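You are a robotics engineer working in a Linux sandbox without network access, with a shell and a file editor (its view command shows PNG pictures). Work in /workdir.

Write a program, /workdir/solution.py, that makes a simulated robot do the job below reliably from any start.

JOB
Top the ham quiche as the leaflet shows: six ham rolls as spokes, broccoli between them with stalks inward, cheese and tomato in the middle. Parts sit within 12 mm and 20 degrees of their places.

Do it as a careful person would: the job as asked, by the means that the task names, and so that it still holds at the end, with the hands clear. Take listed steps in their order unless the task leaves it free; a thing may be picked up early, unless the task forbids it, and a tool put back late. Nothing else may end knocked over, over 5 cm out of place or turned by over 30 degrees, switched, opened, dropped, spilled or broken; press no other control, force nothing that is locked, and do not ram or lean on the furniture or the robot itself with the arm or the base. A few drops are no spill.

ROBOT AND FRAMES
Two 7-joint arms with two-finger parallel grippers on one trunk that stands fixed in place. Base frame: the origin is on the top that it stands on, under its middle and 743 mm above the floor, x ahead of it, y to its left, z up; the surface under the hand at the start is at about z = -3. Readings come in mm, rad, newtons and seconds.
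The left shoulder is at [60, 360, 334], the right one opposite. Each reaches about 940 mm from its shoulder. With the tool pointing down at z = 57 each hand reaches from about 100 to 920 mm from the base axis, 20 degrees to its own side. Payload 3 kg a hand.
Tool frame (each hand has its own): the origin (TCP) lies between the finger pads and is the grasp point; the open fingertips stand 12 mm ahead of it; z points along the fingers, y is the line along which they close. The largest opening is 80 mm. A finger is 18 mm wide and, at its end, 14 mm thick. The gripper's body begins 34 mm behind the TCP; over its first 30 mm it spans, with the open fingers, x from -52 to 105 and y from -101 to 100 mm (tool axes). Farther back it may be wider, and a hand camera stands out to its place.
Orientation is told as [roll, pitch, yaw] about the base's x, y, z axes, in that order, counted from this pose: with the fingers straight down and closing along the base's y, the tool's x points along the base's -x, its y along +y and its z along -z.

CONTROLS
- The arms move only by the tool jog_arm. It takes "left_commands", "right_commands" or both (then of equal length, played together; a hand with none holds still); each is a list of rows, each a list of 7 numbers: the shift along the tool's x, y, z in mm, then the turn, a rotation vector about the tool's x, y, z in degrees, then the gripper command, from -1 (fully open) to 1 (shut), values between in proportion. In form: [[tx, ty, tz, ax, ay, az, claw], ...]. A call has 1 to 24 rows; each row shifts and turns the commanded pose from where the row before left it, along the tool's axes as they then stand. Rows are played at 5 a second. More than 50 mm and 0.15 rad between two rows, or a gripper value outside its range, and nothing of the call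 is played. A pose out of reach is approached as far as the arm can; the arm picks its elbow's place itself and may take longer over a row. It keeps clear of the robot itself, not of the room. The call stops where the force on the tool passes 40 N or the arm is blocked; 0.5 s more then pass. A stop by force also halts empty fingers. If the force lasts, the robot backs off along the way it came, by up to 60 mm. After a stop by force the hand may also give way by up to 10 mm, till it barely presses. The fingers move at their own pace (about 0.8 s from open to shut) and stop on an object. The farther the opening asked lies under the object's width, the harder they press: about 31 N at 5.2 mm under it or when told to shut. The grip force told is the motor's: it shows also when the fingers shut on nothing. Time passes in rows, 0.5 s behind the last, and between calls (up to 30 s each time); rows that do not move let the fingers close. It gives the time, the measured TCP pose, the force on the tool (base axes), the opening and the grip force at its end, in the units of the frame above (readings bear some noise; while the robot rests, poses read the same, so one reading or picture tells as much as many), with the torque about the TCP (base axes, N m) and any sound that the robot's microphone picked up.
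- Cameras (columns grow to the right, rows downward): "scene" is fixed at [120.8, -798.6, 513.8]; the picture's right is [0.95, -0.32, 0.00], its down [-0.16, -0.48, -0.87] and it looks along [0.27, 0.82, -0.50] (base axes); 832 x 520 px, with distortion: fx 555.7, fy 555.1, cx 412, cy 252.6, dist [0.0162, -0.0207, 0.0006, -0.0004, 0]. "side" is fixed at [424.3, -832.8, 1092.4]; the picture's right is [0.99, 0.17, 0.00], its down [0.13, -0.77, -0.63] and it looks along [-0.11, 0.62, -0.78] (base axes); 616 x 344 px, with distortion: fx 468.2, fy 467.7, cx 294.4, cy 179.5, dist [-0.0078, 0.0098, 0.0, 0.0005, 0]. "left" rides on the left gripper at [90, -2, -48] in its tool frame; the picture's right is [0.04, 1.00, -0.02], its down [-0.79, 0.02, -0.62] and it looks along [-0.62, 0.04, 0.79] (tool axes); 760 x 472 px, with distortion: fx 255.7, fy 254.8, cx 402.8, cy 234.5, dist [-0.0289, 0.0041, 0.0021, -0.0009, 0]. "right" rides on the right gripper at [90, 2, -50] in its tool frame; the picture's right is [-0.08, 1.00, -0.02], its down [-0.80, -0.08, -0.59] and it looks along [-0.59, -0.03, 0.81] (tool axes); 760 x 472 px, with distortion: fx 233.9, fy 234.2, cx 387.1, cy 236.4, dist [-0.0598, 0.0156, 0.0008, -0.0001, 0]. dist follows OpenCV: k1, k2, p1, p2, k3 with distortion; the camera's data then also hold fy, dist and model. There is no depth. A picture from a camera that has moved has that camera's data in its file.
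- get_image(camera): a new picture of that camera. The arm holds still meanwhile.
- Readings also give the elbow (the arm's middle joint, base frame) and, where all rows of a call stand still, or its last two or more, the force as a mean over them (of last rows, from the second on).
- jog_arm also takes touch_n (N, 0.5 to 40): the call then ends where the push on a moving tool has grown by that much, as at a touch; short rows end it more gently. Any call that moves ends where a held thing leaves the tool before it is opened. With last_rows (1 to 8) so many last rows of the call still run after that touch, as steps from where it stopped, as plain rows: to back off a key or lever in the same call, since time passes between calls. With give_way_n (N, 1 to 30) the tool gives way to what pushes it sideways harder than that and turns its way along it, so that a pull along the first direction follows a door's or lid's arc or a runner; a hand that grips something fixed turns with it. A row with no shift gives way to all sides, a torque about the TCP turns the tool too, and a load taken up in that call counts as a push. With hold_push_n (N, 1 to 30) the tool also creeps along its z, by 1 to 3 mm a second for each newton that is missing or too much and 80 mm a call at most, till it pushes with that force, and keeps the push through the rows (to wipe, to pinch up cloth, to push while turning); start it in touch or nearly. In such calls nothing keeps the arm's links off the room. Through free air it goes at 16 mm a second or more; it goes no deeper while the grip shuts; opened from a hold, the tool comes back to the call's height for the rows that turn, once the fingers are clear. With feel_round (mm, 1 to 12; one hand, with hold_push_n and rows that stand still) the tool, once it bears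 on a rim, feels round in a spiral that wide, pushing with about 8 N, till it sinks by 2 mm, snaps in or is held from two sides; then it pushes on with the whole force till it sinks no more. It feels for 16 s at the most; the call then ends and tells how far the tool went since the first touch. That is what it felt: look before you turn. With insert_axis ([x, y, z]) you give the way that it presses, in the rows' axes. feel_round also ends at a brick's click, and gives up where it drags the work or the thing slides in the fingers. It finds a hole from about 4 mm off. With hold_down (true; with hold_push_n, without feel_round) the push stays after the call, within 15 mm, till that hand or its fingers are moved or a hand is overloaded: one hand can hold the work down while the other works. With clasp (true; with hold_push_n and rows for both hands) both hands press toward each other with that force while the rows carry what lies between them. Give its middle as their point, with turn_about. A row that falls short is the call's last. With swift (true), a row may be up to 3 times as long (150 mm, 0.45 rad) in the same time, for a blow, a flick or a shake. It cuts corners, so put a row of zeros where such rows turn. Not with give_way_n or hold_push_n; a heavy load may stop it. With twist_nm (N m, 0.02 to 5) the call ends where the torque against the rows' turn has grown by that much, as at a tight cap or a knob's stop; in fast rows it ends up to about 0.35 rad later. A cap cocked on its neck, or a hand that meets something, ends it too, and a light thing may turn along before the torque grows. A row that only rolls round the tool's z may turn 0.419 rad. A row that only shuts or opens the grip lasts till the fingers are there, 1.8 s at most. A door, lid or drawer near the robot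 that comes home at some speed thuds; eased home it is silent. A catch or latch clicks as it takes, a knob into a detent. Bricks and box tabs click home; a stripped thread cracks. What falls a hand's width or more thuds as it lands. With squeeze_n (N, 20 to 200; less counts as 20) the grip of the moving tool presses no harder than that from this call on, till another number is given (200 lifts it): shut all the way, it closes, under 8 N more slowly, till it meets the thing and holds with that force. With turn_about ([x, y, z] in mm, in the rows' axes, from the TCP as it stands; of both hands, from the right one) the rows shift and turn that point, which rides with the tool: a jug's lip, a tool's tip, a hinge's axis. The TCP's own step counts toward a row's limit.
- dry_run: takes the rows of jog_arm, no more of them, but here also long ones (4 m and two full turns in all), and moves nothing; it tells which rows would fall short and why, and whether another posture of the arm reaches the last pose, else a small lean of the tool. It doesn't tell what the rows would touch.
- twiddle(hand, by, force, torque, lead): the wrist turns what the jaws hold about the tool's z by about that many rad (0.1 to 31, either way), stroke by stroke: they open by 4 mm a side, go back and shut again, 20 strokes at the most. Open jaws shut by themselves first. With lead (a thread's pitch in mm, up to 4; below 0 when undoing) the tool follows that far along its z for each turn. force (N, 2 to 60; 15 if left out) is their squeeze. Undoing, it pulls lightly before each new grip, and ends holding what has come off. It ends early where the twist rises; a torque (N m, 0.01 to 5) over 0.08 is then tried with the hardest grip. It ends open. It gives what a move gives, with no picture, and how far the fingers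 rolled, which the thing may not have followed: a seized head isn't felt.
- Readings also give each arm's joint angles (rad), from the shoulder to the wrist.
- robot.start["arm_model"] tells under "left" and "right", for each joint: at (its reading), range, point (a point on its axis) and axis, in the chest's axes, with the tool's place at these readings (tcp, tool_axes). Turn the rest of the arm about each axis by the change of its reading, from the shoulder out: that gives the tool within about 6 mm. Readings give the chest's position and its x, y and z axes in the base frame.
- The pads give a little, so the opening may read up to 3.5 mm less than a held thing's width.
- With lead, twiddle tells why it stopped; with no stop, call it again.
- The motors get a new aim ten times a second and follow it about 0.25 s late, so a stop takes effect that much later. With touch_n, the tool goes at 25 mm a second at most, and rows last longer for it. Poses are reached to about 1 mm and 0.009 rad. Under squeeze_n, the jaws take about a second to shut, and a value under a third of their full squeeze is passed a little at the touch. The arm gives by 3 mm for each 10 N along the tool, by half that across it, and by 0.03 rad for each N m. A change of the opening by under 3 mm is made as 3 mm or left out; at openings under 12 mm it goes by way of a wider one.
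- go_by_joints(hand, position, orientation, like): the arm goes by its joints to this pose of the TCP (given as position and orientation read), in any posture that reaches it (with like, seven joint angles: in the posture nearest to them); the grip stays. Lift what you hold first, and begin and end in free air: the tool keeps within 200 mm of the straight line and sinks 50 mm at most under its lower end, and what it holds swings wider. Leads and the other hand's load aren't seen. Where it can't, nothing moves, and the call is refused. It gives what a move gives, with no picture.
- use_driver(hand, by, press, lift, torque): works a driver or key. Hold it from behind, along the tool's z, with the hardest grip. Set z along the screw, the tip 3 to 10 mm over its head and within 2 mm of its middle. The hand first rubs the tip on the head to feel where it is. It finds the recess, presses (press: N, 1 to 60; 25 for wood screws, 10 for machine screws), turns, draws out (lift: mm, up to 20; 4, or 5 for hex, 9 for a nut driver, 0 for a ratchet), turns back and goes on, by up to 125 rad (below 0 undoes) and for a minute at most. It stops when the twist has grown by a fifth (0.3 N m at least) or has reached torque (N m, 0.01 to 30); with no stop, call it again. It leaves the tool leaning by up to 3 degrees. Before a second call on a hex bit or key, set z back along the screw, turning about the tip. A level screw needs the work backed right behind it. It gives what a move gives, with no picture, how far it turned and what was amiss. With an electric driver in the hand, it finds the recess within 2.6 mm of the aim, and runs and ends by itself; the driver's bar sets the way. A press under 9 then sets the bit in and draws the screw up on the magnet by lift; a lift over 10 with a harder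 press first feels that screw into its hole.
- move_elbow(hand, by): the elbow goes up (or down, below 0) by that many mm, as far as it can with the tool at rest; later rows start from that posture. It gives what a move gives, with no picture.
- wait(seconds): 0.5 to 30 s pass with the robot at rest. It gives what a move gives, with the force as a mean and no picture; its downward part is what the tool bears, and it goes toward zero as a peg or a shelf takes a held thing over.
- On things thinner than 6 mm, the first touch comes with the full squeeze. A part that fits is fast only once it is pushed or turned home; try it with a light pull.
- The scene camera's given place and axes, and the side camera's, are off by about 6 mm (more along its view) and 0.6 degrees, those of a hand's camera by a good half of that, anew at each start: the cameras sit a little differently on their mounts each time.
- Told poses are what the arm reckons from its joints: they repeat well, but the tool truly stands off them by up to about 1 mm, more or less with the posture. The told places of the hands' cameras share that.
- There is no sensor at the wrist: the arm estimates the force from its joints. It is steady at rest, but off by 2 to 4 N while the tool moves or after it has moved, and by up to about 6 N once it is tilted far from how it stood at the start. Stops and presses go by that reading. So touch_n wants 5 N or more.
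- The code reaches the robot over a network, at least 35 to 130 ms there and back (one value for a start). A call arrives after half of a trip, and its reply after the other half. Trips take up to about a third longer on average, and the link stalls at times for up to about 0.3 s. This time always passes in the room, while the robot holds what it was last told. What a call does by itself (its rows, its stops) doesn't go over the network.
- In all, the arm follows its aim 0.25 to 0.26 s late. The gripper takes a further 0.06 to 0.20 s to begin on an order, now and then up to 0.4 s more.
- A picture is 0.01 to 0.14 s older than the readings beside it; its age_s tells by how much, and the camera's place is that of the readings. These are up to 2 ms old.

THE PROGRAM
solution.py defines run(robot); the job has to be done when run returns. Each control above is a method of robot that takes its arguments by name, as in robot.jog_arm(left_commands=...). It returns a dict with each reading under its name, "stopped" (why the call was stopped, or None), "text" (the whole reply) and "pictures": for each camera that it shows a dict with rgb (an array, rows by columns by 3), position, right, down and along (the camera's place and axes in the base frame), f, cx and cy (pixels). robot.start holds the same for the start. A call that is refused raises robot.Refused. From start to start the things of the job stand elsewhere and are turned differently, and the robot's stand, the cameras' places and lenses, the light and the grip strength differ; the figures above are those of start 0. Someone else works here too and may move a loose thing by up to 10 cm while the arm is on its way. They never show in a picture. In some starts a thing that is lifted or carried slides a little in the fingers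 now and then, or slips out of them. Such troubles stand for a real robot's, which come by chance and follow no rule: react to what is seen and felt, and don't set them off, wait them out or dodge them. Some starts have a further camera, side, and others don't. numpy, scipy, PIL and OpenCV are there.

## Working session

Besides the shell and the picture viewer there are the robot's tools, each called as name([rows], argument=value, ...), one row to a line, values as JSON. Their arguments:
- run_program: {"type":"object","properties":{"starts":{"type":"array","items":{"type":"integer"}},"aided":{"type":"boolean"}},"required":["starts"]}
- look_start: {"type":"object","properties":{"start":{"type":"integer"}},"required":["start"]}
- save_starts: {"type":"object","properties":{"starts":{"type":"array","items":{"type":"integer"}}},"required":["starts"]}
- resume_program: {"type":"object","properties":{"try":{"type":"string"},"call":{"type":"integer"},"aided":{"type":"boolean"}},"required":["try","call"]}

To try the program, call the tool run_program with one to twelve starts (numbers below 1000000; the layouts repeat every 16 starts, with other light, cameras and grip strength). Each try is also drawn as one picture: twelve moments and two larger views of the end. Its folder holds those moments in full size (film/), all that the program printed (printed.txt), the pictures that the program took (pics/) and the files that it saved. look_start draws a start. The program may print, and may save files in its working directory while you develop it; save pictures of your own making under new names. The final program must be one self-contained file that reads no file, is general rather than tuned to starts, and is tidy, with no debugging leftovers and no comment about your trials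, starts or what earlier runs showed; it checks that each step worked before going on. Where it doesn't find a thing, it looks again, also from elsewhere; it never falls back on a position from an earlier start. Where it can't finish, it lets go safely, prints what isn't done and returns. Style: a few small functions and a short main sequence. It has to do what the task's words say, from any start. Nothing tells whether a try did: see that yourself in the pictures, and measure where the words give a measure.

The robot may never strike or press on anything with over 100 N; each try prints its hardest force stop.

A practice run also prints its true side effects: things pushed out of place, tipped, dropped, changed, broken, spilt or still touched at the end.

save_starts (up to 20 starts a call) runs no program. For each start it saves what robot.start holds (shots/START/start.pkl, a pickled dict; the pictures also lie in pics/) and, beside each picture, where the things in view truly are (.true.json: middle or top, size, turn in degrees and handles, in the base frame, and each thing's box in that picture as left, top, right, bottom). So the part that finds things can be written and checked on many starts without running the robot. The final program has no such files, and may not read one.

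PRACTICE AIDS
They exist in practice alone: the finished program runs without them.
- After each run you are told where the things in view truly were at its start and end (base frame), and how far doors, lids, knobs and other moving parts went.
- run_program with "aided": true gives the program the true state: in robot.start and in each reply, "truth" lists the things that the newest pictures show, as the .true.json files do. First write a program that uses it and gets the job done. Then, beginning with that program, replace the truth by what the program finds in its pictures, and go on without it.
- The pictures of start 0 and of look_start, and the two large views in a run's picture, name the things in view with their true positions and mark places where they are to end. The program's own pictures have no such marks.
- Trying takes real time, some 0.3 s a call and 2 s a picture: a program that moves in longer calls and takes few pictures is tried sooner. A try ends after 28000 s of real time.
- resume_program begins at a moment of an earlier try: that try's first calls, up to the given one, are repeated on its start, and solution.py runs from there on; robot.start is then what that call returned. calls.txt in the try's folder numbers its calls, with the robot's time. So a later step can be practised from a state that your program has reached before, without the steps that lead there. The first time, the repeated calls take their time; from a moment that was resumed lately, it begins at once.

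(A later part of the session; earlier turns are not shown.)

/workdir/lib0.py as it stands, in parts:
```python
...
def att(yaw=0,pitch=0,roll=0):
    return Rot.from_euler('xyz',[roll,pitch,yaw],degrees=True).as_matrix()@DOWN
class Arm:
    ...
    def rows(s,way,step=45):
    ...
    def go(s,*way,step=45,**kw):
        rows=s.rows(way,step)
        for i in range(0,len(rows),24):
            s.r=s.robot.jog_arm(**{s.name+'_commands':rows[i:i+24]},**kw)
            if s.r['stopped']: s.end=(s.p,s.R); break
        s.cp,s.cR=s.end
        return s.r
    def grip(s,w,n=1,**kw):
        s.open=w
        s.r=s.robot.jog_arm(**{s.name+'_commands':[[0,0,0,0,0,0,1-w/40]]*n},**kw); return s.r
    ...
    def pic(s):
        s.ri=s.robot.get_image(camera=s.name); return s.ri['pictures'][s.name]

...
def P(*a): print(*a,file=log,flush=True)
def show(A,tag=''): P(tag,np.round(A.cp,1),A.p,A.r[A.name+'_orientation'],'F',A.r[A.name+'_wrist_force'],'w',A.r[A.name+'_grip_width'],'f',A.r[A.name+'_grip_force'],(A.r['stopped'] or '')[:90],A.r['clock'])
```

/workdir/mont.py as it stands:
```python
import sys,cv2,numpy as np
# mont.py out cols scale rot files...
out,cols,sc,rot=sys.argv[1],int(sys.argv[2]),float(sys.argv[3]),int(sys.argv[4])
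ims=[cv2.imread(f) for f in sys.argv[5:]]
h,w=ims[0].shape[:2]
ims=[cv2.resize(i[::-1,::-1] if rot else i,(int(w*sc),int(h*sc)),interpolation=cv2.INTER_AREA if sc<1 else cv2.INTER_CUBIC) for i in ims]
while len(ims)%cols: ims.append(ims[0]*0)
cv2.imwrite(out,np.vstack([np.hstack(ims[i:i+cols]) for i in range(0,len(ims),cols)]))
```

run_program(starts=[11,43,59], aided=true)

```text
start 11: the program ran to its end; ended at 101 s after 35 calls; force stops 0; side effects: none; picture: runs/010_start11/film.png
truly, at the start (base frame, mm): ham quiche middle [331.0, 143.0, 21.0], turned 175.0 degrees; broccoli floret middle [281.0, 516.0, 10.0], turned -146.0 degrees; broccoli floret middle [298.0, 458.0, 10.0], turned -134.0 degrees; broccoli floret middle [303.0, 379.0, 10.0], turned -72.0 degrees; broccoli floret middle [379.0, 499.0, 10.0], turned 135.0 degrees; broccoli floret middle [341.0, 457.0, 10.0], turned -131.0 degrees; broccoli floret middle [377.0, 384.0, 10.0], turned 57.0 degrees; ham roll middle [305.0, -29.0, 15.0], turned -135.0 degrees; ham roll middle [276.0, -93.0, 15.0], turned -176.0 degrees; ham roll middle [275.0, -168.0, 15.0], turned 45.0 degrees; ham roll middle [368.0, -46.0, 15.0], turned -63.0 degrees; ham roll middle [347.0, -97.0, 15.0], turned 163.0 degrees; ham roll middle [375.0, -138.0, 15.0], turned 22.0 degrees; goat cheese round middle [373.0, -206.0, 14.0], turned -113.0 degrees; cherry tomato half middle [286.0, -214.0, 16.0], turned 60.0 degrees; quiche leaflet middle [588.0, 140.0, 130.0], turned -90.0 degrees
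truly, at the end (base frame, mm): ham quiche middle [331.0, 143.0, 21.0], turned 175.0 degrees; broccoli floret middle [281.0, 516.0, 10.0], turned -146.0 degrees; broccoli floret middle [298.0, 458.0, 10.0], turned -134.0 degrees; broccoli floret middle [303.0, 379.0, 10.0], turned -72.0 degrees; broccoli floret middle [379.0, 499.0, 10.0], turned 135.0 degrees; broccoli floret middle [341.0, 457.0, 10.0], turned -131.0 degrees; broccoli floret middle [377.0, 384.0, 10.0], turned 57.0 degrees; ham roll middle [305.0, -29.0, 15.0], turned -135.0 degrees; ham roll middle [276.0, -93.0, 15.0], turned -176.0 degrees; ham roll middle [275.0, -168.0, 15.0], turned 45.0 degrees; ham roll middle [368.0, -46.0, 15.0], turned -63.0 degrees; ham roll middle [347.0, -97.0, 15.0], turned 163.0 degrees; ham roll middle [375.0, -138.0, 15.0], turned 22.0 degrees; goat cheese round middle [373.0, -206.0, 14.0], turned -113.0 degrees; cherry tomato half middle [286.0, -214.0, 16.0], turned 59.0 degrees; ham board middle [320.0, -135.0, 2.0], turned -88.0 degrees

start 43: the program ran to its end; ended at 106 s after 35 calls; force stops 0; side effects: none; picture: runs/010_start43/film.png
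truly, at the start (base frame, mm): ham quiche middle [331.0, 143.0, 21.0], turned 175.0 degrees; broccoli floret middle [281.0, 516.0, 10.0], turned -146.0 degrees; broccoli floret middle [298.0, 458.0, 10.0], turned -134.0 degrees; broccoli floret middle [303.0, 379.0, 10.0], turned -72.0 degrees; broccoli floret middle [379.0, 499.0, 10.0], turned 135.0 degrees; broccoli floret middle [341.0, 457.0, 10.0], turned -131.0 degrees; broccoli floret middle [377.0, 384.0, 10.0], turned 57.0 degrees; ham roll middle [305.0, -29.0, 15.0], turned -135.0 degrees; ham roll middle [276.0, -93.0, 15.0], turned -176.0 degrees; ham roll middle [275.0, -168.0, 15.0], turned 45.0 degrees; ham roll middle [368.0, -46.0, 15.0], turned -63.0 degrees; ham roll middle [347.0, -97.0, 15.0], turned 163.0 degrees; ham roll middle [375.0, -138.0, 15.0], turned 22.0 degrees; goat cheese round middle [373.0, -206.0, 14.0], turned -113.0 degrees; cherry tomato half middle [286.0, -214.0, 16.0], turned 60.0 degrees; quiche leaflet middle [588.0, 140.0, 130.0], turned -90.0 degrees
truly, at the end (base frame, mm): ham quiche middle [331.0, 143.0, 21.0], turned 175.0 degrees; broccoli floret middle [281.0, 516.0, 10.0], turned -146.0 degrees; broccoli floret middle [298.0, 458.0, 10.0], turned -134.0 degrees; broccoli floret middle [303.0, 379.0, 10.0], turned -72.0 degrees; broccoli floret middle [379.0, 499.0, 10.0], turned 135.0 degrees; broccoli floret middle [341.0, 457.0, 10.0], turned -131.0 degrees; broccoli floret middle [377.0, 384.0, 10.0], turned 57.0 degrees; ham roll middle [305.0, -29.0, 15.0], turned -135.0 degrees; ham roll middle [276.0, -93.0, 15.0], turned -176.0 degrees; ham roll middle [275.0, -168.0, 15.0], turned 45.0 degrees; ham roll middle [368.0, -46.0, 15.0], turned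 -63.0 degrees; ham roll middle [347.0, -97.0, 15.0], turned 163.0 degrees; ham roll middle [375.0, -138.0, 15.0], turned 22.0 degrees; goat cheese round middle [373.0, -206.0, 14.0], turned -113.0 degrees; cherry tomato half middle [287.0, -214.0, 16.0], turned 60.0 degrees; ham board middle [320.0, -135.0, 2.0], turned -88.0 degrees

start 59: the program ran to its end; ended at 102 s after 35 calls; force stops 0; side effects: none; picture: runs/010_start59/film.png
truly, at the start (base frame, mm): ham quiche middle [331.0, 144.0, 21.0], turned 175.0 degrees; broccoli floret middle [281.0, 517.0, 10.0], turned -146.0 degrees; broccoli floret middle [298.0, 458.0, 10.0], turned -134.0 degrees; broccoli floret middle [303.0, 379.0, 10.0], turned -72.0 degrees; broccoli floret middle [379.0, 499.0, 10.0], turned 135.0 degrees; broccoli floret middle [341.0, 457.0, 10.0], turned -131.0 degrees; broccoli floret middle [377.0, 384.0, 10.0], turned 57.0 degrees; ham roll middle [305.0, -29.0, 15.0], turned -135.0 degrees; ham roll middle [276.0, -93.0, 15.0], turned -176.0 degrees; ham roll middle [275.0, -168.0, 15.0], turned 45.0 degrees; ham roll middle [368.0, -46.0, 15.0], turned -63.0 degrees; ham roll middle [347.0, -97.0, 15.0], turned 163.0 degrees; ham roll middle [375.0, -138.0, 15.0], turned 22.0 degrees; goat cheese round middle [373.0, -205.0, 14.0], turned -113.0 degrees; cherry tomato half middle [286.0, -214.0, 16.0], turned 60.0 degrees; quiche leaflet middle [588.0, 140.0, 130.0], turned -90.0 degrees
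truly, at the end (base frame, mm): ham quiche middle [331.0, 144.0, 21.0], turned 175.0 degrees; broccoli floret middle [281.0, 517.0, 10.0], turned -146.0 degrees; broccoli floret middle [298.0, 458.0, 10.0], turned -134.0 degrees; broccoli floret middle [303.0, 379.0, 10.0], turned -72.0 degrees; broccoli floret middle [379.0, 499.0, 10.0], turned 135.0 degrees; broccoli floret middle [341.0, 457.0, 10.0], turned -131.0 degrees; broccoli floret middle [377.0, 384.0, 10.0], turned 57.0 degrees; ham roll middle [305.0, -29.0, 15.0], turned -135.0 degrees; ham roll middle [276.0, -93.0, 15.0], turned -176.0 degrees; ham roll middle [275.0, -168.0, 15.0], turned 45.0 degrees; ham roll middle [368.0, -46.0, 15.0], turned -63.0 degrees; ham roll middle [347.0, -97.0, 15.0], turned 163.0 degrees; ham roll middle [375.0, -138.0, 15.0], turned 22.0 degrees; goat cheese round middle [373.0, -205.0, 14.0], turned -113.0 degrees; cherry tomato half middle [287.0, -214.0, 16.0], turned 60.0 degrees; ham board middle [320.0, -135.0, 2.0], turned -88.0 degrees
```

```bash
cd /workdir; for D in $(ls -d runs/* | tail -3); do cat $D/log.txt; done
```

```text
 [ 286.  -214.    21.5] [ 286.5 -213.5   21.1] [-0.002, 0.0, -1.224] F [-0.1, 1.1, 0.8] w 37.8 f 0.1  6.6
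25.5:27.5/6,27.5/5 25.0:27.2/7,27.2/8 24.5:26.9/10,26.9/10 24.0:26.6/11,26.6/11 23.5:25.9/13,25.9/13 23.0:25.9/14,25.6/14
 [ 286.  -214.    21.5] [ 287.4 -213.9   21.9] [0.0, 0.0, -1.222] F [0.0, 0.3, -0.4] w 38.4 f 0.0  7.2
25.5:27.2/8,27.4/8 25.0:27.0/10,27.0/10 24.5:27.0/11,27.0/10 24.0:26.5/14,26.5/15 23.5:26.4/16,26.4/15 23.0:26.2/15,26.2/16
 [ 286.  -214.    21.5] [ 286.3 -213.7   20.9] [0.003, 0.0, -1.218] F [-0.1, 0.2, 1.7] w 38.3 f 0.0  6.8
25.5:27.3/8,27.3/7 25.0:27.0/9,27.0/10 24.5:26.7/12,26.7/12 24.0:26.1/13,26.1/13 23.5:26.1/13,26.1/14 23.0:25.5/15,25.2/14
```

```bash
cd /workdir; cat lib0.py > solution.py; cat >> solution.py <<'E'
def ask(A,*way):
    p,R=A.cp,A.cR; rows=[]
    for q,S in way:
        q=np.array(q,float); rows.append([float(x) for x in [*(R.T@(q-p)),*np.degrees(Rot.from_matrix(R.T@S).as_rotvec()),0]]); p,R=q,S
    t=A.robot.dry_run(**{A.name+'_commands':rows})['text']
    return 'O' if 'every row' in t else 'p' if 'another posture' in t else 'l' if 'turned by' in t else '.'
def run(robot):
    L,R=Arm(robot,'left'),Arm(robot,'right')
    R.go((R.p+[0,0,80],None),([380,-500,300],att()))
    L.go((L.p+[0,0,40],None),([400,360,200],att()))
    for pitch in (0,20,40,-20):
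      P('pitch',pitch,'yaw -180..150')
      for r in (125,150,175,200,225,250,275,300):
        P(r,''.join(ask(L,([60+r,360,120],att(y,pitch)),([60+r,360,15],att(y,pitch))) for y in range(-180,180,30)))
    A=L
    def tr(n):
        A.pic(); return [t for t in A.ri['truth'] if t['name']==n]
    def wf(): return '%.1f/%.0f'%(A.r[A.name+'_grip_width'],A.r[A.name+'_grip_force'])
    for off,dy,w in ((-12,0,6.5),(-15,0,6.5),(-18,12,6.5),(-13,-12,6.5),(-9,0,8),(8,0,23.5),(8,15,23.5)):
        A.open=20 if off<0 else 34
        A.go(([370,380,100],att(57)))
        t=min(tr('broccoli floret'),key=lambda t:np.hypot(t['centre'][0]-377,t['centre'][1]-384)); y=t['yaw']
        c=np.array(t['centre'][:2])+off*np.array([np.cos(np.radians(y)),np.sin(np.radians(y))])
        A.go(([*c,40],att(y+dy))); A.go(([*c,17],None),step=5,touch_n=6); show(A,(t['centre'],y))
        A.grip(w); a=wf(); A.go(([*c,60],None)); t=max(tr('broccoli floret'),key=lambda t:t['centre'][2]); P('  ',off,dy,w,a,wf(),t['centre'],t['yaw'],t['tilt'])
        A.go(([*c,17.5],None),step=10); A.grip(20 if off<0 else 34); A.go(([*c,60],None))
    A.grip(0); A.open=2
    for h in (2,4,6,9,13,17):
        A.go(([400,430,100],att(0))); c=np.array(tr('floret plate')[0]['centre'][:2])
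        A.go(([c[0]+65,c[1],40],None)); A.go(([c[0]+65,c[1],13+h],None),step=5,touch_n=6); show(A)
        e=86+2.3*h
        A.go(([c[0]+e,c[1],13+h],None),step=5); x=A.p[0]; A.go(([c[0]+e-10,c[1],100],None)); d=tr('floret plate')[0]
        P('h',h,c,d['centre'],d['yaw'],'edge r',x+9-d['centre'][0])
E
```

```text
(no output)
```

run_program(starts=[11], aided=true)

```text
start 11: the program ran to its end; ended at 164 s after 499 calls; force stops 1, the hardest at 48 N; side effects: floret broken; picture: runs/011_start11/film.png
truly, at the start (base frame, mm): ham quiche middle [331.0, 143.0, 21.0], turned 175.0 degrees; broccoli floret middle [281.0, 516.0, 10.0], turned -146.0 degrees; broccoli floret middle [298.0, 458.0, 10.0], turned -134.0 degrees; broccoli floret middle [303.0, 379.0, 10.0], turned -72.0 degrees; broccoli floret middle [379.0, 499.0, 10.0], turned 135.0 degrees; broccoli floret middle [341.0, 457.0, 10.0], turned -131.0 degrees; broccoli floret middle [377.0, 384.0, 10.0], turned 57.0 degrees; ham roll middle [305.0, -29.0, 15.0], turned -135.0 degrees; ham roll middle [276.0, -93.0, 15.0], turned -176.0 degrees; ham roll middle [275.0, -168.0, 15.0], turned 45.0 degrees; ham roll middle [368.0, -46.0, 15.0], turned -63.0 degrees; ham roll middle [347.0, -97.0, 15.0], turned 163.0 degrees; ham roll middle [375.0, -138.0, 15.0], turned 22.0 degrees; goat cheese round middle [373.0, -206.0, 14.0], turned -113.0 degrees; cherry tomato half middle [286.0, -214.0, 16.0], turned 60.0 degrees; quiche leaflet middle [588.0, 140.0, 130.0], turned -90.0 degrees
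truly, at the end (base frame, mm): ham quiche middle [331.0, 143.0, 21.0], turned 175.0 degrees; broccoli floret middle [531.0, 508.0, 10.0], turned 172.0 degrees; broccoli floret middle [497.0, 464.0, 10.0], turned -149.0 degrees; broccoli floret middle [463.0, 432.0, 10.0], turned -115.0 degrees; broccoli floret middle [592.0, 429.0, 8.0], turned 100.0 degrees; broccoli floret middle [533.0, 439.0, 10.0], turned -148.0 degrees; broccoli floret middle [519.0, 394.0, 10.0], turned 14.0 degrees; ham roll middle [305.0, -29.0, 15.0], turned -135.0 degrees; ham roll middle [276.0, -93.0, 15.0], turned -176.0 degrees; ham roll middle [275.0, -168.0, 15.0], turned 45.0 degrees; ham roll middle [368.0, -46.0, 15.0], turned -63.0 degrees; ham roll middle [347.0, -97.0, 15.0], turned 163.0 degrees; ham roll middle [375.0, -138.0, 15.0], turned 22.0 degrees; goat cheese round middle [373.0, -206.0, 14.0], turned -113.0 degrees; cherry tomato half middle [286.0, -214.0, 16.0], turned 60.0 degrees; floret plate middle [527.0, 475.0, 10.0], turned -137.0 degrees
```

```bash
cd /workdir; for D in $(ls -d runs/* | tail -1); do cat $D/log.txt; done
```

```text
pitch 0 yaw -180..150
125 l...........
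150 ll...l.....l
175 pplllllllllp
200 ppplpplpplpp
225 pppppppppppp
250 pppppppppppp
275 ppOOOOOOOOOO
300 OOOOOOOOOOOO
pitch 20 yaw -180..150
125 .....l......
150 ll..lllll..l
175 lllllplppl.l
200 lpllppOOplll
225 pppppOOOOppp
250 ppppOOOOOOpp
275 pppOOOOOOOpp
300 pOOOOOOOOOOO
pitch 40 yaw -180..150
125 .....lll....
150 ....lOOOl...
175 ll.lOOOOOl..
200 llllOOOOOpll
225 lllpOOOOOOpl
250 lppOOOOOOOpp
275 lppOOOOOOOpp
300 lOOOOOOOOOOO
pitch -20 yaw -180..150
125 ll.........l
150 ppl.......lp
175 pppl.l.llllp
200 pOpllpllllpp
225 OOOppplppppO
250 OOOOppppppOO
275 OOOOpppppOOO
300 OOOOOOOOOOOO
([377.0, 384.0, 10.0], 57.0) [371.  374.3  27.3] [371.  374.3  27.3] [-0.003, 0.0, 0.993] F [0.1, 0.3, 3.7] w 20.5 f 0.1 stopped in row 5 (left hand): the force on the tool changed by as much as was asked; the c 26.2
   -12 0 6.5 7.0/0 7.0/0 [291.0, 506.0, 10.0] -146.0 0
([385.0, 377.0, 10.0], 57.0) [376.7 363.7  33.8] [376.7 363.7  33.8] [-0.002, 0.002, 0.991] F [0.1, 2.2, 4.7] w 19.8 f 0.0 stopped in row 3 (left hand): the force on the tool changed by as much as was asked; the c 35.7
   -15 0 6.5 5.8/1 5.8/0 [289.0, 506.0, 10.0] -145.0 0
([389.0, 372.0, 10.0], 56.0) [379.1 357.   23.8] [379.1 357.   23.8] [0.004, -0.004, 1.187] F [-0.6, -0.2, 3.4] w 19.8 f 0.2 stopped in row 5 (left hand): the force on the tool changed by as much as was asked; the c 45.6
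   -18 12 6.5 7.4/0 7.4/0 [319.0, 481.0, 10.0] -150.0 0
([394.0, 363.0, 10.0], 54.0) [385.9 352.6  24.2] [385.9 352.6  24.2] [-0.005, 0.002, 0.74] F [0.4, 0.3, 3.5] w 20.5 f 0.2 stopped in row 5 (left hand): the force on the tool changed by as much as was asked; the c 56.1
   -13 -12 6.5 6.7/0 7.0/0 [331.0, 460.0, 10.0] -149.0 0
([381.0, 401.0, 10.0], -110.0) [384.1 409.5  17. ] [383.8 409.8  15.6] [-0.007, 0.001, -1.924] F [0.3, 1.1, 1.6] w 19.8 f 0.0  69.6
   -9 0 8 8.6/4 8.6/4 [380.0, 400.0, 53.0] -110.0 0
([380.0, 399.0, 10.0], -110.0) [376.1 390.4  30. ] [376.1 390.4  30. ] [-0.007, 0.007, -1.918] F [-0.8, -1.3, 3.1] w 33.6 f 0.1 stopped in row 4 (left hand): the force on the tool changed by as much as was asked; the c 85.8
   8 0 23.5 23.7/0 23.7/0 [336.0, 452.0, 10.0] -150.0 0
([381.0, 398.0, 10.0], -110.0) [379.1 391.1  26.3] [379.1 391.1  26.3] [0.0, 0.0, -1.665] F [-0.6, 0.1, -0.6] w 33.9 f 0.1 stopped in row 5 (left hand): the force on the tool changed by as much as was asked; the c 103.0
   8 15 23.5 24.0/0 24.0/0 [336.0, 451.0, 10.0] -150.0 0
 [419.8 421.8  30.6] [419.8 421.8  30.6] [-0.005, -0.002, 0.003] F [0.5, 1.4, 2.7] w 1.9 f 0.0 stopped in row 4 (left hand): the force on the tool changed by as much as was asked; the c 117.1
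h 2 [354. 421.] [373.0, 421.0, 10.0] -97.0 edge r 76.0
 [437.8 421.1  27.1] [437.8 421.1  27.1] [-0.005, 0.0, 0.0] F [0.1, 1.1, 1.6] w 1.9 f 0.4 stopped in row 5 (left hand): the force on the tool changed by as much as was asked; the c 123.9
h 4 [373. 421.] [393.0, 422.0, 10.0] -97.0 edge r 83.0
 [457.1 422.7  27. ] [457.1 422.7  27. ] [0.0, 0.002, 0.0] F [-0.4, 1.3, 2.5] w 1.9 f 0.1 stopped in row 5 (left hand): the force on the tool changed by as much as was asked; the c 131.4
h 6 [393. 422.] [421.0, 429.0, 10.0] -103.0 edge r 80.60000000000002
 [486.9 428.9  27. ] [486.9 428.9  27. ] [0.0, -0.004, 0.002] F [0.1, 0.4, 1.7] w 1.9 f 0.2 stopped in row 4 (left hand): the force on the tool changed by as much as was asked; the c 140.3
h 9 [421. 429.] [458.0, 448.0, 10.0] -118.0 edge r 77.20000000000005
 [522.8 447.6  27. ] [522.8 447.6  27. ] [0.0, 0.002, 0.0] F [-0.3, 0.2, 2.0] w 1.9 f 0.0 stopped in row 3 (left hand): the force on the tool changed by as much as was asked; the c 149.6
h 13 [458. 448.] [499.0, 469.0, 10.0] -134.0 edge r 83.5
 [564. 469.  30.] [563.7 468.2  29.3] [-0.004, -0.002, -0.002] F [-0.4, 1.5, 0.8] w 1.9 f 0.0  159.7
h 17 [499. 469.] [527.0, 475.0, 10.0] -137.0 edge r 105.39999999999998
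```

```bash
cd /workdir; D=$(ls -d runs/* | tail -1); ls $D/pics/*left.png | wc -l; python3 mont.py a.png 3 0.7 1 $(ls $D/pics/*left.png | sed -n '2,5p;10,12p;16p;18p')
```

```text
27
```

View /workdir/a.png

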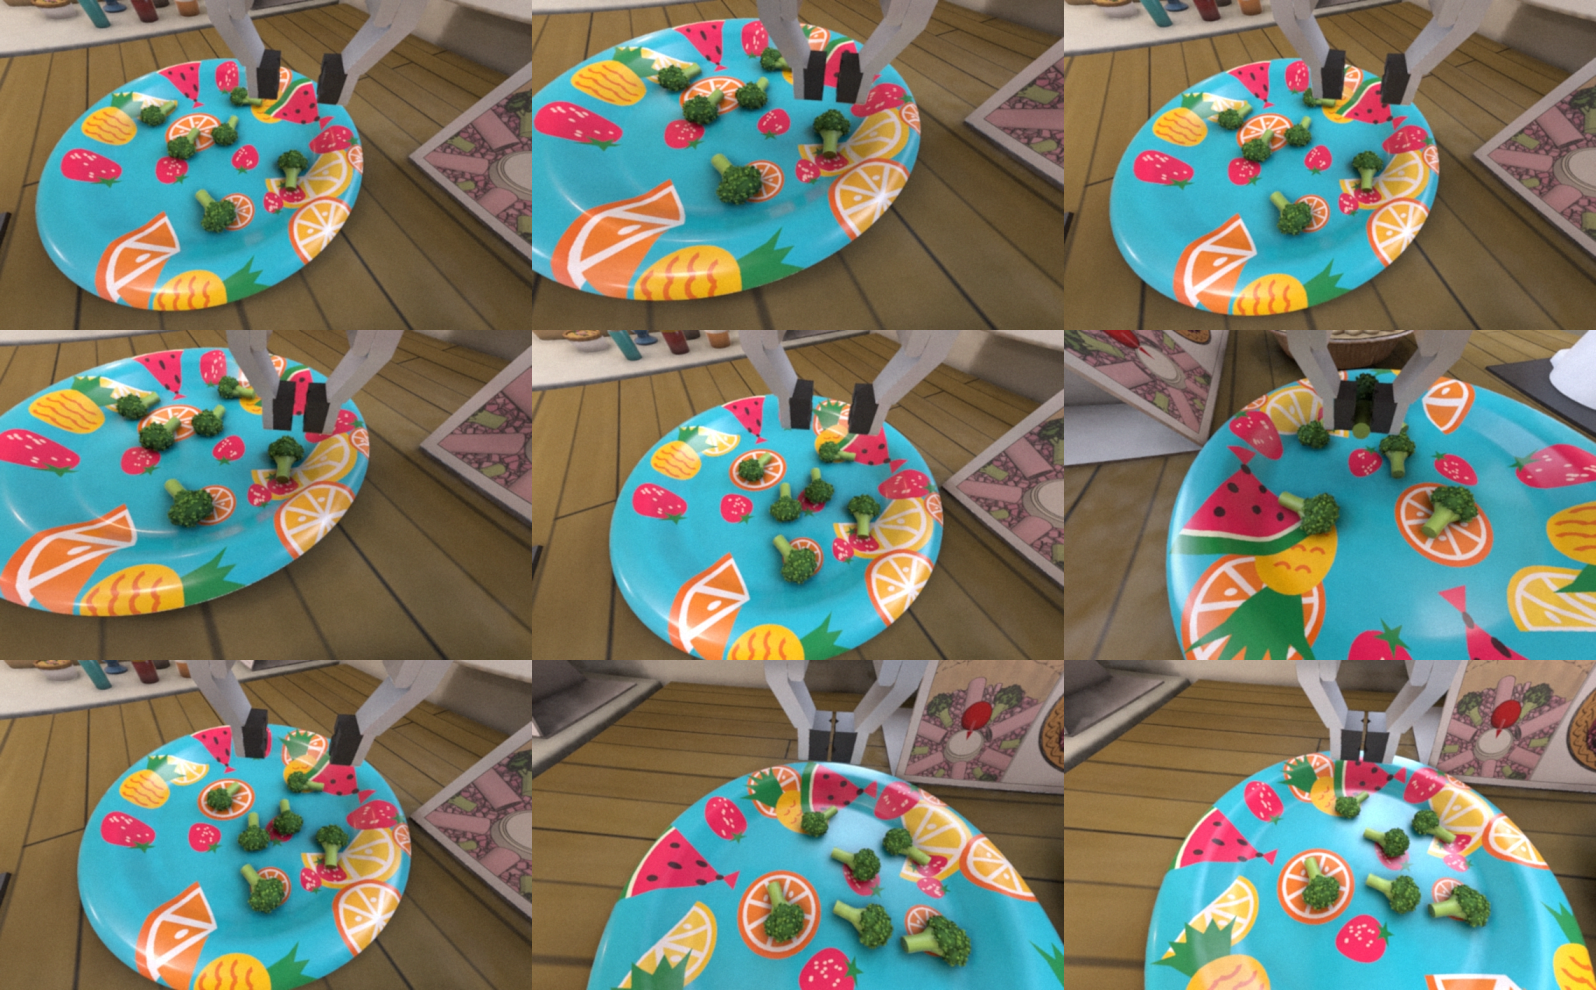

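```bash
cd /workdir; cat lib0.py > solution.py; cat >> solution.py <<'E'
def run(robot):
    L,R=Arm(robot,'left'),Arm(robot,'right')
    R.go((R.p+[0,0,80],None),([380,-300,350],att()),([230,-650,400],att(-60))); P(R.r['right_joint angles'],R.r['right_elbow'])
    L.go((L.p+[0,0,40],None),([400,360,200],att()))
    A=L
    def tr(n):
        A.pic(); return [t for t in A.ri['truth'] if t['name']==n]
    A.grip(0); A.open=2
    for xy,st in (((180,50),2),((180,50),1),((500,600),1),((200,-330),1)):
        A.go(([*A.p[:2],120],None),([330,100,120],None),([*xy,120],att(0)),([*xy,22],None)); A.go(([*xy,0],None),step=st,touch_n=5); show(A,'table -3')
    A.go(([*A.p[:2],120],None),([330,100,120],None))
    for h,e in ((2,82),(4,87),(7,93),(10,100),(14,110),(18,122)):
        A.go(([400,440,100],att(0))); c=np.array(tr('floret plate')[0]['centre'][:2])
        A.go(([c[0]+55,c[1]-5,40],None)); A.go(([c[0]+55,c[1]-5,13+h],None),step=5,touch_n=6)
        A.go(([c[0]+e,c[1]-5,13+h],None),step=4); x=A.p; A.go(([c[0]+e-10,c[1],100],None)); d=tr('floret plate')[0]
        P('plate h',x[2]-13,c,d['centre'],d['yaw'],'edge r',np.hypot(x[0]+9-d['centre'][0],15+abs(x[1]-d['centre'][1])))
    for h,e in ((2,80),(5,-83),(10,86),(16,-92)):
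        A.go(([320,143,130],att(0))); c=np.array(tr('ham quiche')[0]['centre'][:2])
        A.go(([c[0],c[1],60],None)); A.go(([c[0],c[1],35.5+h],None),step=5,touch_n=6)
        A.go(([c[0]+e,c[1],35.5+h],None),step=4); x=A.p; A.go(([c[0]+e*.8,c[1],100],None),([320,143,130],att(0))); d=tr('ham quiche')[0]
        P('quiche h',x[2]-35.5,c,d['centre'],d['yaw'],'edge r',np.hypot(abs(x[0]-d['centre'][0])+9,15))
E
```

```text
(no output)
```

run_program(starts=[11], aided=true)

```text
start 11: the program crashed; ended at 48 s after 15 calls; force stops 0; side effects: none; picture: runs/012_start11/film.png
truly, at the start (base frame, mm): ham quiche middle [331.0, 143.0, 21.0], turned 175.0 degrees; broccoli floret middle [281.0, 516.0, 10.0], turned -146.0 degrees; broccoli floret middle [298.0, 458.0, 10.0], turned -134.0 degrees; broccoli floret middle [303.0, 379.0, 10.0], turned -72.0 degrees; broccoli floret middle [379.0, 499.0, 10.0], turned 135.0 degrees; broccoli floret middle [341.0, 457.0, 10.0], turned -131.0 degrees; broccoli floret middle [377.0, 384.0, 10.0], turned 57.0 degrees; ham roll middle [305.0, -29.0, 15.0], turned -135.0 degrees; ham roll middle [276.0, -93.0, 15.0], turned -176.0 degrees; ham roll middle [275.0, -168.0, 15.0], turned 45.0 degrees; ham roll middle [368.0, -46.0, 15.0], turned -63.0 degrees; ham roll middle [347.0, -97.0, 15.0], turned 163.0 degrees; ham roll middle [375.0, -138.0, 15.0], turned 22.0 degrees; goat cheese round middle [373.0, -206.0, 14.0], turned -113.0 degrees; cherry tomato half middle [286.0, -214.0, 16.0], turned 60.0 degrees; quiche leaflet middle [588.0, 140.0, 130.0], turned -90.0 degrees
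truly, at the end (base frame, mm): ham quiche middle [331.0, 143.0, 21.0], turned 175.0 degrees; broccoli floret middle [281.0, 516.0, 10.0], turned -146.0 degrees; broccoli floret middle [298.0, 458.0, 10.0], turned -134.0 degrees; broccoli floret middle [303.0, 379.0, 10.0], turned -72.0 degrees; broccoli floret middle [379.0, 499.0, 10.0], turned 135.0 degrees; broccoli floret middle [341.0, 457.0, 10.0], turned -131.0 degrees; broccoli floret middle [377.0, 384.0, 10.0], turned 57.0 degrees; ham roll middle [305.0, -29.0, 15.0], turned -135.0 degrees; ham roll middle [276.0, -93.0, 15.0], turned -176.0 degrees; ham roll middle [275.0, -168.0, 15.0], turned 45.0 degrees; ham roll middle [368.0, -46.0, 15.0], turned -63.0 degrees; ham roll middle [347.0, -97.0, 15.0], turned 163.0 degrees; ham roll middle [375.0, -138.0, 15.0], turned 22.0 degrees; goat cheese round middle [373.0, -206.0, 14.0], turned -113.0 degrees; cherry tomato half middle [286.0, -214.0, 16.0], turned 60.0 degrees; ham board middle [320.0, -135.0, 2.0], turned -88.0 degrees
Traceback (most recent call last):
  File "solution.py", line 56, in run
    A.go(([400,440,100],att(0))); c=np.array(tr('floret plate')[0]['centre'][:2])
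                                             ~~~~~~~~~~~~~~~~~~^^^
IndexError: list index out of range
```

```bash
cd /workdir; for D in $(ls -d runs/* | tail -1); do cat $D/log.txt; done; python3 -c "import cv2;print(cv2.__version__,cv2.SIFT_create)"
```

```text
[-0.389, -0.834, -0.503, 2.531, -0.372, 1.391, 0.374] [-126.9, -325.9, 599.9]
table -3 [179.7  49.8   9.6] [179.7  49.8   9.6] [0.0, 0.0, 0.0] F [-0.2, -0.1, 0.5] w 1.9 f 0.1 stopped in row 8 (left hand): the force on the tool changed by as much as was asked; the c 13.8
table -3 [180.4  50.6   9.7] [180.4  50.6   9.7] [0.0, 0.0, 0.0] F [-0.7, -0.3, 1.3] w 1.9 f 0.0 stopped in row 15 (left hand): the force on the tool changed by as much as was asked; the  21.1
table -3 [500.2 600.3   9.8] [500.2 600.3   9.8] [0.0, 0.0, 0.0] F [0.0, 0.4, 1.7] w 1.9 f 0.0 stopped in row 16 (left hand): the force on the tool changed by as much as was asked; the  29.8
table -3 [ 200. -330.    0.] [ 211.7 -291.6  103.7] [0.0, 0.0, 0.0] F [-0.8, 1.8, 0.9] w 1.9 f 0.1  44.4
4.12.0 <built-in function SIFT_create>
```

```bash
cd /workdir; python3 - <<'E'
s=open('solution.py').read()
s=s.replace("for xy,st in (((180,50),2),((180,50),1),((500,600),1),((200,-330),1)):","for xy,st in ():")
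s=s.replace("A.go(([400,440,100],att(0)));","A.go(([340,440,130],att(0,15)));").replace("A.go(([c[0]+55,c[1]-5,40],None))","A.go(([c[0]+55,c[1]-5,40],att(0)))").replace("A.go(([c[0]+e-10,c[1],100],None));","A.go(([c[0]+e-10,c[1],100],None),([340,440,130],att(0,15)));")
open('solution.py','w').write(s)
E
```

```text
(no output)
```

run_program(starts=[11], aided=true)

```text
start 11: the program ran to its end; ended at 100 s after 74 calls; force stops 0; side effects: none; picture: runs/013_start11/film.png
truly, at the start (base frame, mm): ham quiche middle [331.0, 143.0, 21.0], turned 175.0 degrees; broccoli floret middle [281.0, 516.0, 10.0], turned -146.0 degrees; broccoli floret middle [298.0, 458.0, 10.0], turned -134.0 degrees; broccoli floret middle [303.0, 379.0, 10.0], turned -72.0 degrees; broccoli floret middle [379.0, 499.0, 10.0], turned 135.0 degrees; broccoli floret middle [341.0, 457.0, 10.0], turned -131.0 degrees; broccoli floret middle [377.0, 384.0, 10.0], turned 57.0 degrees; ham roll middle [305.0, -29.0, 15.0], turned -135.0 degrees; ham roll middle [276.0, -93.0, 15.0], turned -176.0 degrees; ham roll middle [275.0, -168.0, 15.0], turned 45.0 degrees; ham roll middle [368.0, -46.0, 15.0], turned -63.0 degrees; ham roll middle [347.0, -97.0, 15.0], turned 163.0 degrees; ham roll middle [375.0, -138.0, 15.0], turned 22.0 degrees; goat cheese round middle [373.0, -206.0, 14.0], turned -113.0 degrees; cherry tomato half middle [286.0, -214.0, 16.0], turned 60.0 degrees; quiche leaflet middle [588.0, 140.0, 130.0], turned -90.0 degrees
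truly, at the end (base frame, mm): ham quiche middle [321.0, 145.0, 21.0], turned 176.0 degrees; broccoli floret middle [322.0, 507.0, 10.0], turned -142.0 degrees; broccoli floret middle [343.0, 450.0, 10.0], turned -130.0 degrees; broccoli floret middle [353.0, 371.0, 10.0], turned -68.0 degrees; broccoli floret middle [421.0, 496.0, 10.0], turned 139.0 degrees; broccoli floret middle [386.0, 452.0, 10.0], turned -127.0 degrees; broccoli floret middle [427.0, 381.0, 10.0], turned 61.0 degrees; ham roll middle [305.0, -29.0, 15.0], turned -135.0 degrees; ham roll middle [276.0, -93.0, 15.0], turned -176.0 degrees; ham roll middle [275.0, -168.0, 15.0], turned 45.0 degrees; ham roll middle [368.0, -46.0, 15.0], turned -63.0 degrees; ham roll middle [347.0, -97.0, 15.0], turned 163.0 degrees; ham roll middle [375.0, -138.0, 15.0], turned 22.0 degrees; goat cheese round middle [373.0, -206.0, 14.0], turned -113.0 degrees; cherry tomato half middle [286.0, -214.0, 16.0], turned 60.0 degrees; quiche leaflet middle [588.0, 140.0, 130.0], turned -90.0 degrees
```

```bash
cd /workdir; for D in $(ls -d runs/* | tail -1); do cat $D/log.txt; done
```

```text
[-0.389, -0.834, -0.503, 2.531, -0.372, 1.391, 0.374] [-126.9, -325.9, 599.9]
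plate h 1.5999999999999996 [328. 446.] [328.0, 446.0, 10.0] -93.0 edge r 93.05278072148083
plate h 4.199999999999999 [328. 446.] [328.0, 446.0, 10.0] -93.0 edge r 97.66647326488244
plate h 7.100000000000001 [328. 446.] [331.0, 446.0, 10.0] -92.0 edge r 100.98024559288811
plate h 9.5 [331. 446.] [339.0, 444.0, 10.0] -90.0 edge r 103.10121240800227
plate h 14.5 [339. 444.] [352.0, 441.0, 10.0] -89.0 edge r 107.17299100053148
plate h 18.4 [352. 441.] [374.0, 440.0, 10.0] -89.0 edge r 110.18570687707185
quiche h 2.200000000000003 [331. 143.] [332.0, 143.0, 21.0] 176.0 edge r 88.77640452282351
quiche h 5.899999999999999 [332. 143.] [327.0, 144.0, 21.0] 176.0 edge r 89.66359350371812
quiche h 10.899999999999999 [327. 144.] [329.0, 144.0, 21.0] 176.0 edge r 92.52399688729406
quiche h 16.700000000000003 [329. 144.] [321.0, 145.0, 21.0] 176.0 edge r 94.99178911884965
```

```bash
cd /workdir
cat > lib1.py <<'E'
import numpy as np, cv2, pickle, time
from scipy.spatial.transform import Rotation
SIDE={'left':1,'right':-1}
def axes(pose):
    return Rotation.from_euler('yz',[pose[4],pose[3]],degrees=True).as_matrix()@np.diag([-1.,1,-1])
class Arm:
    def __init__(s,robot,name):
        s.robot,s.name,s.side=robot,name,SIDE[name]; s.r=robot.start; s.open=80.
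        s.pose=np.array([*s.r[name+'_position'],0,0.])
    def rows(s,way,step,turn):
        rows=[];a=s.pose
        for goal in way:
            goal=np.array(goal,float); d=goal-a
            n=int(max(np.linalg.norm(d[:3])/step,np.linalg.norm(d[3:])/turn))+1
            for b in np.linspace(a,goal,n+1)[1:]:
                R=axes(a); rows.append(np.r_[R.T@(b-a)[:3],Rotation.from_matrix(R.T@axes(b)).as_rotvec(degrees=True),1-s.open/40].tolist()); a=b
        return rows
    def ask(s,*way):
        return s.robot.dry_run(**{s.name+'_commands':s.rows(way,1000,60)})['text']
    def can(s,*way): return 'every row' in s.ask(*way)
    def go(s,*way,step=45,**kw):
        rows=s.rows(way,step,8)
        for i in range(0,len(rows),24):
            s.r=s.robot.jog_arm(**{s.name+'_commands':rows[i:i+24]},**kw)
            if s.r['stopped']: P('STOP',s.r['stopped'])
        s.pose=np.array(way[-1],float)
        e=np.array(s.r[s.name+'_position'])-s.pose[:3]
        if np.linalg.norm(e)>2.5: P('off',s.name,s.pose,e)
    def pic(s):
        s.ri=s.robot.get_image(camera=s.name); return s.ri['pictures'][s.name]
def eye(x,y,z,yaw,pitch):
    p=np.array([x,y,z,yaw,pitch],float); p[:3]-=axes(p)@[90,0,-49]; return p
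def aim(x,y,d,yaw,pitch):
    p=np.array([x,y,20,yaw,pitch],float); return eye(*(p[:3]-d*(axes(p)@[-.6,0,.8])),yaw,pitch)
log=open('log.txt','w')
def P(*a): print(*a,file=log,flush=True)
E
cat lib1.py > solution.py; cat >> solution.py <<'E'
def run(robot):
    arms=[Arm(robot,n) for n in ('right','left')]
    D=[]; T={}
    def note(tr):
        for t in tr:
            k=[k for k in T if k[0]==t['name'] and np.hypot(k[1]-t['centre'][0],k[2]-t['centre'][1])<5]
            T[k[0] if k else (t['name'],*t['centre'][:2])]=t
    note(robot.start['truth'])
    def snap(A,tag):
        p=A.pic(); note(A.ri['truth']); D.append(dict(arm=A.name,tag=tag,pic=p,truth=A.ri['truth'],pose=A.pose,tcp=A.r[A.name+'_position'],ori=A.r[A.name+'_orientation']))
    ready=lambda A:[350,A.side*300,360,0,20]
    park=lambda A:[230,A.side*650,400,A.side*60,0]
    for A in arms:
        A.go([*A.pose[:2],400,0,0])
    for A in arms:
        A.go([380,A.side*360,400,0,0],park(A))
    Q=[t for t in T.values() if t['name']=='ham quiche'][0]['centre']
    for A in arms:
        A.go(ready(A))
        for v in (eye(370,A.side*300,400,0,37),eye(370,A.side*60,400,0,37),eye(300,A.side*170,380,0,50)):
            A.go(v); snap(A,'survey')
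        for yaw,pitch in ((0,37),(-45,0),(45,0),(135,10),(135,45),(60,60)):
            v=aim(*Q[:2],260,-A.side*yaw,pitch)
            if A.can(v): A.go(v); snap(A,'calib')
            else: P('no calib',A.name,yaw,pitch,A.ask(v))
        A.go(aim(*Q[:2],260,-A.side*45,37))
        names=('broccoli floret',) if A.side>0 else ('ham roll','goat cheese round','cherry tomato half')
        for n in names:
          for t in [t for t in T.values() if t['name']==n][:2 if n=='ham roll' else 6]:
            c=t['centre']; az=np.degrees(np.arctan2(c[1]-A.side*360,c[0]-60))
            for dy,pitch in ((0,37),(30,37),(-30,37),(0,55),(-40,55),(40,55)):
                v=aim(*c[:2],175,az+dy,pitch)
                if A.can(v): A.go(v); snap(A,'close'); P('close',n,c,dy,pitch); break
            else: P('no close',n,c)
        A.go(ready(A),park(A))
    pickle.dump((D,list(T.values())),open('data.pkl','wb'))
E
```

```text
(no output)
```

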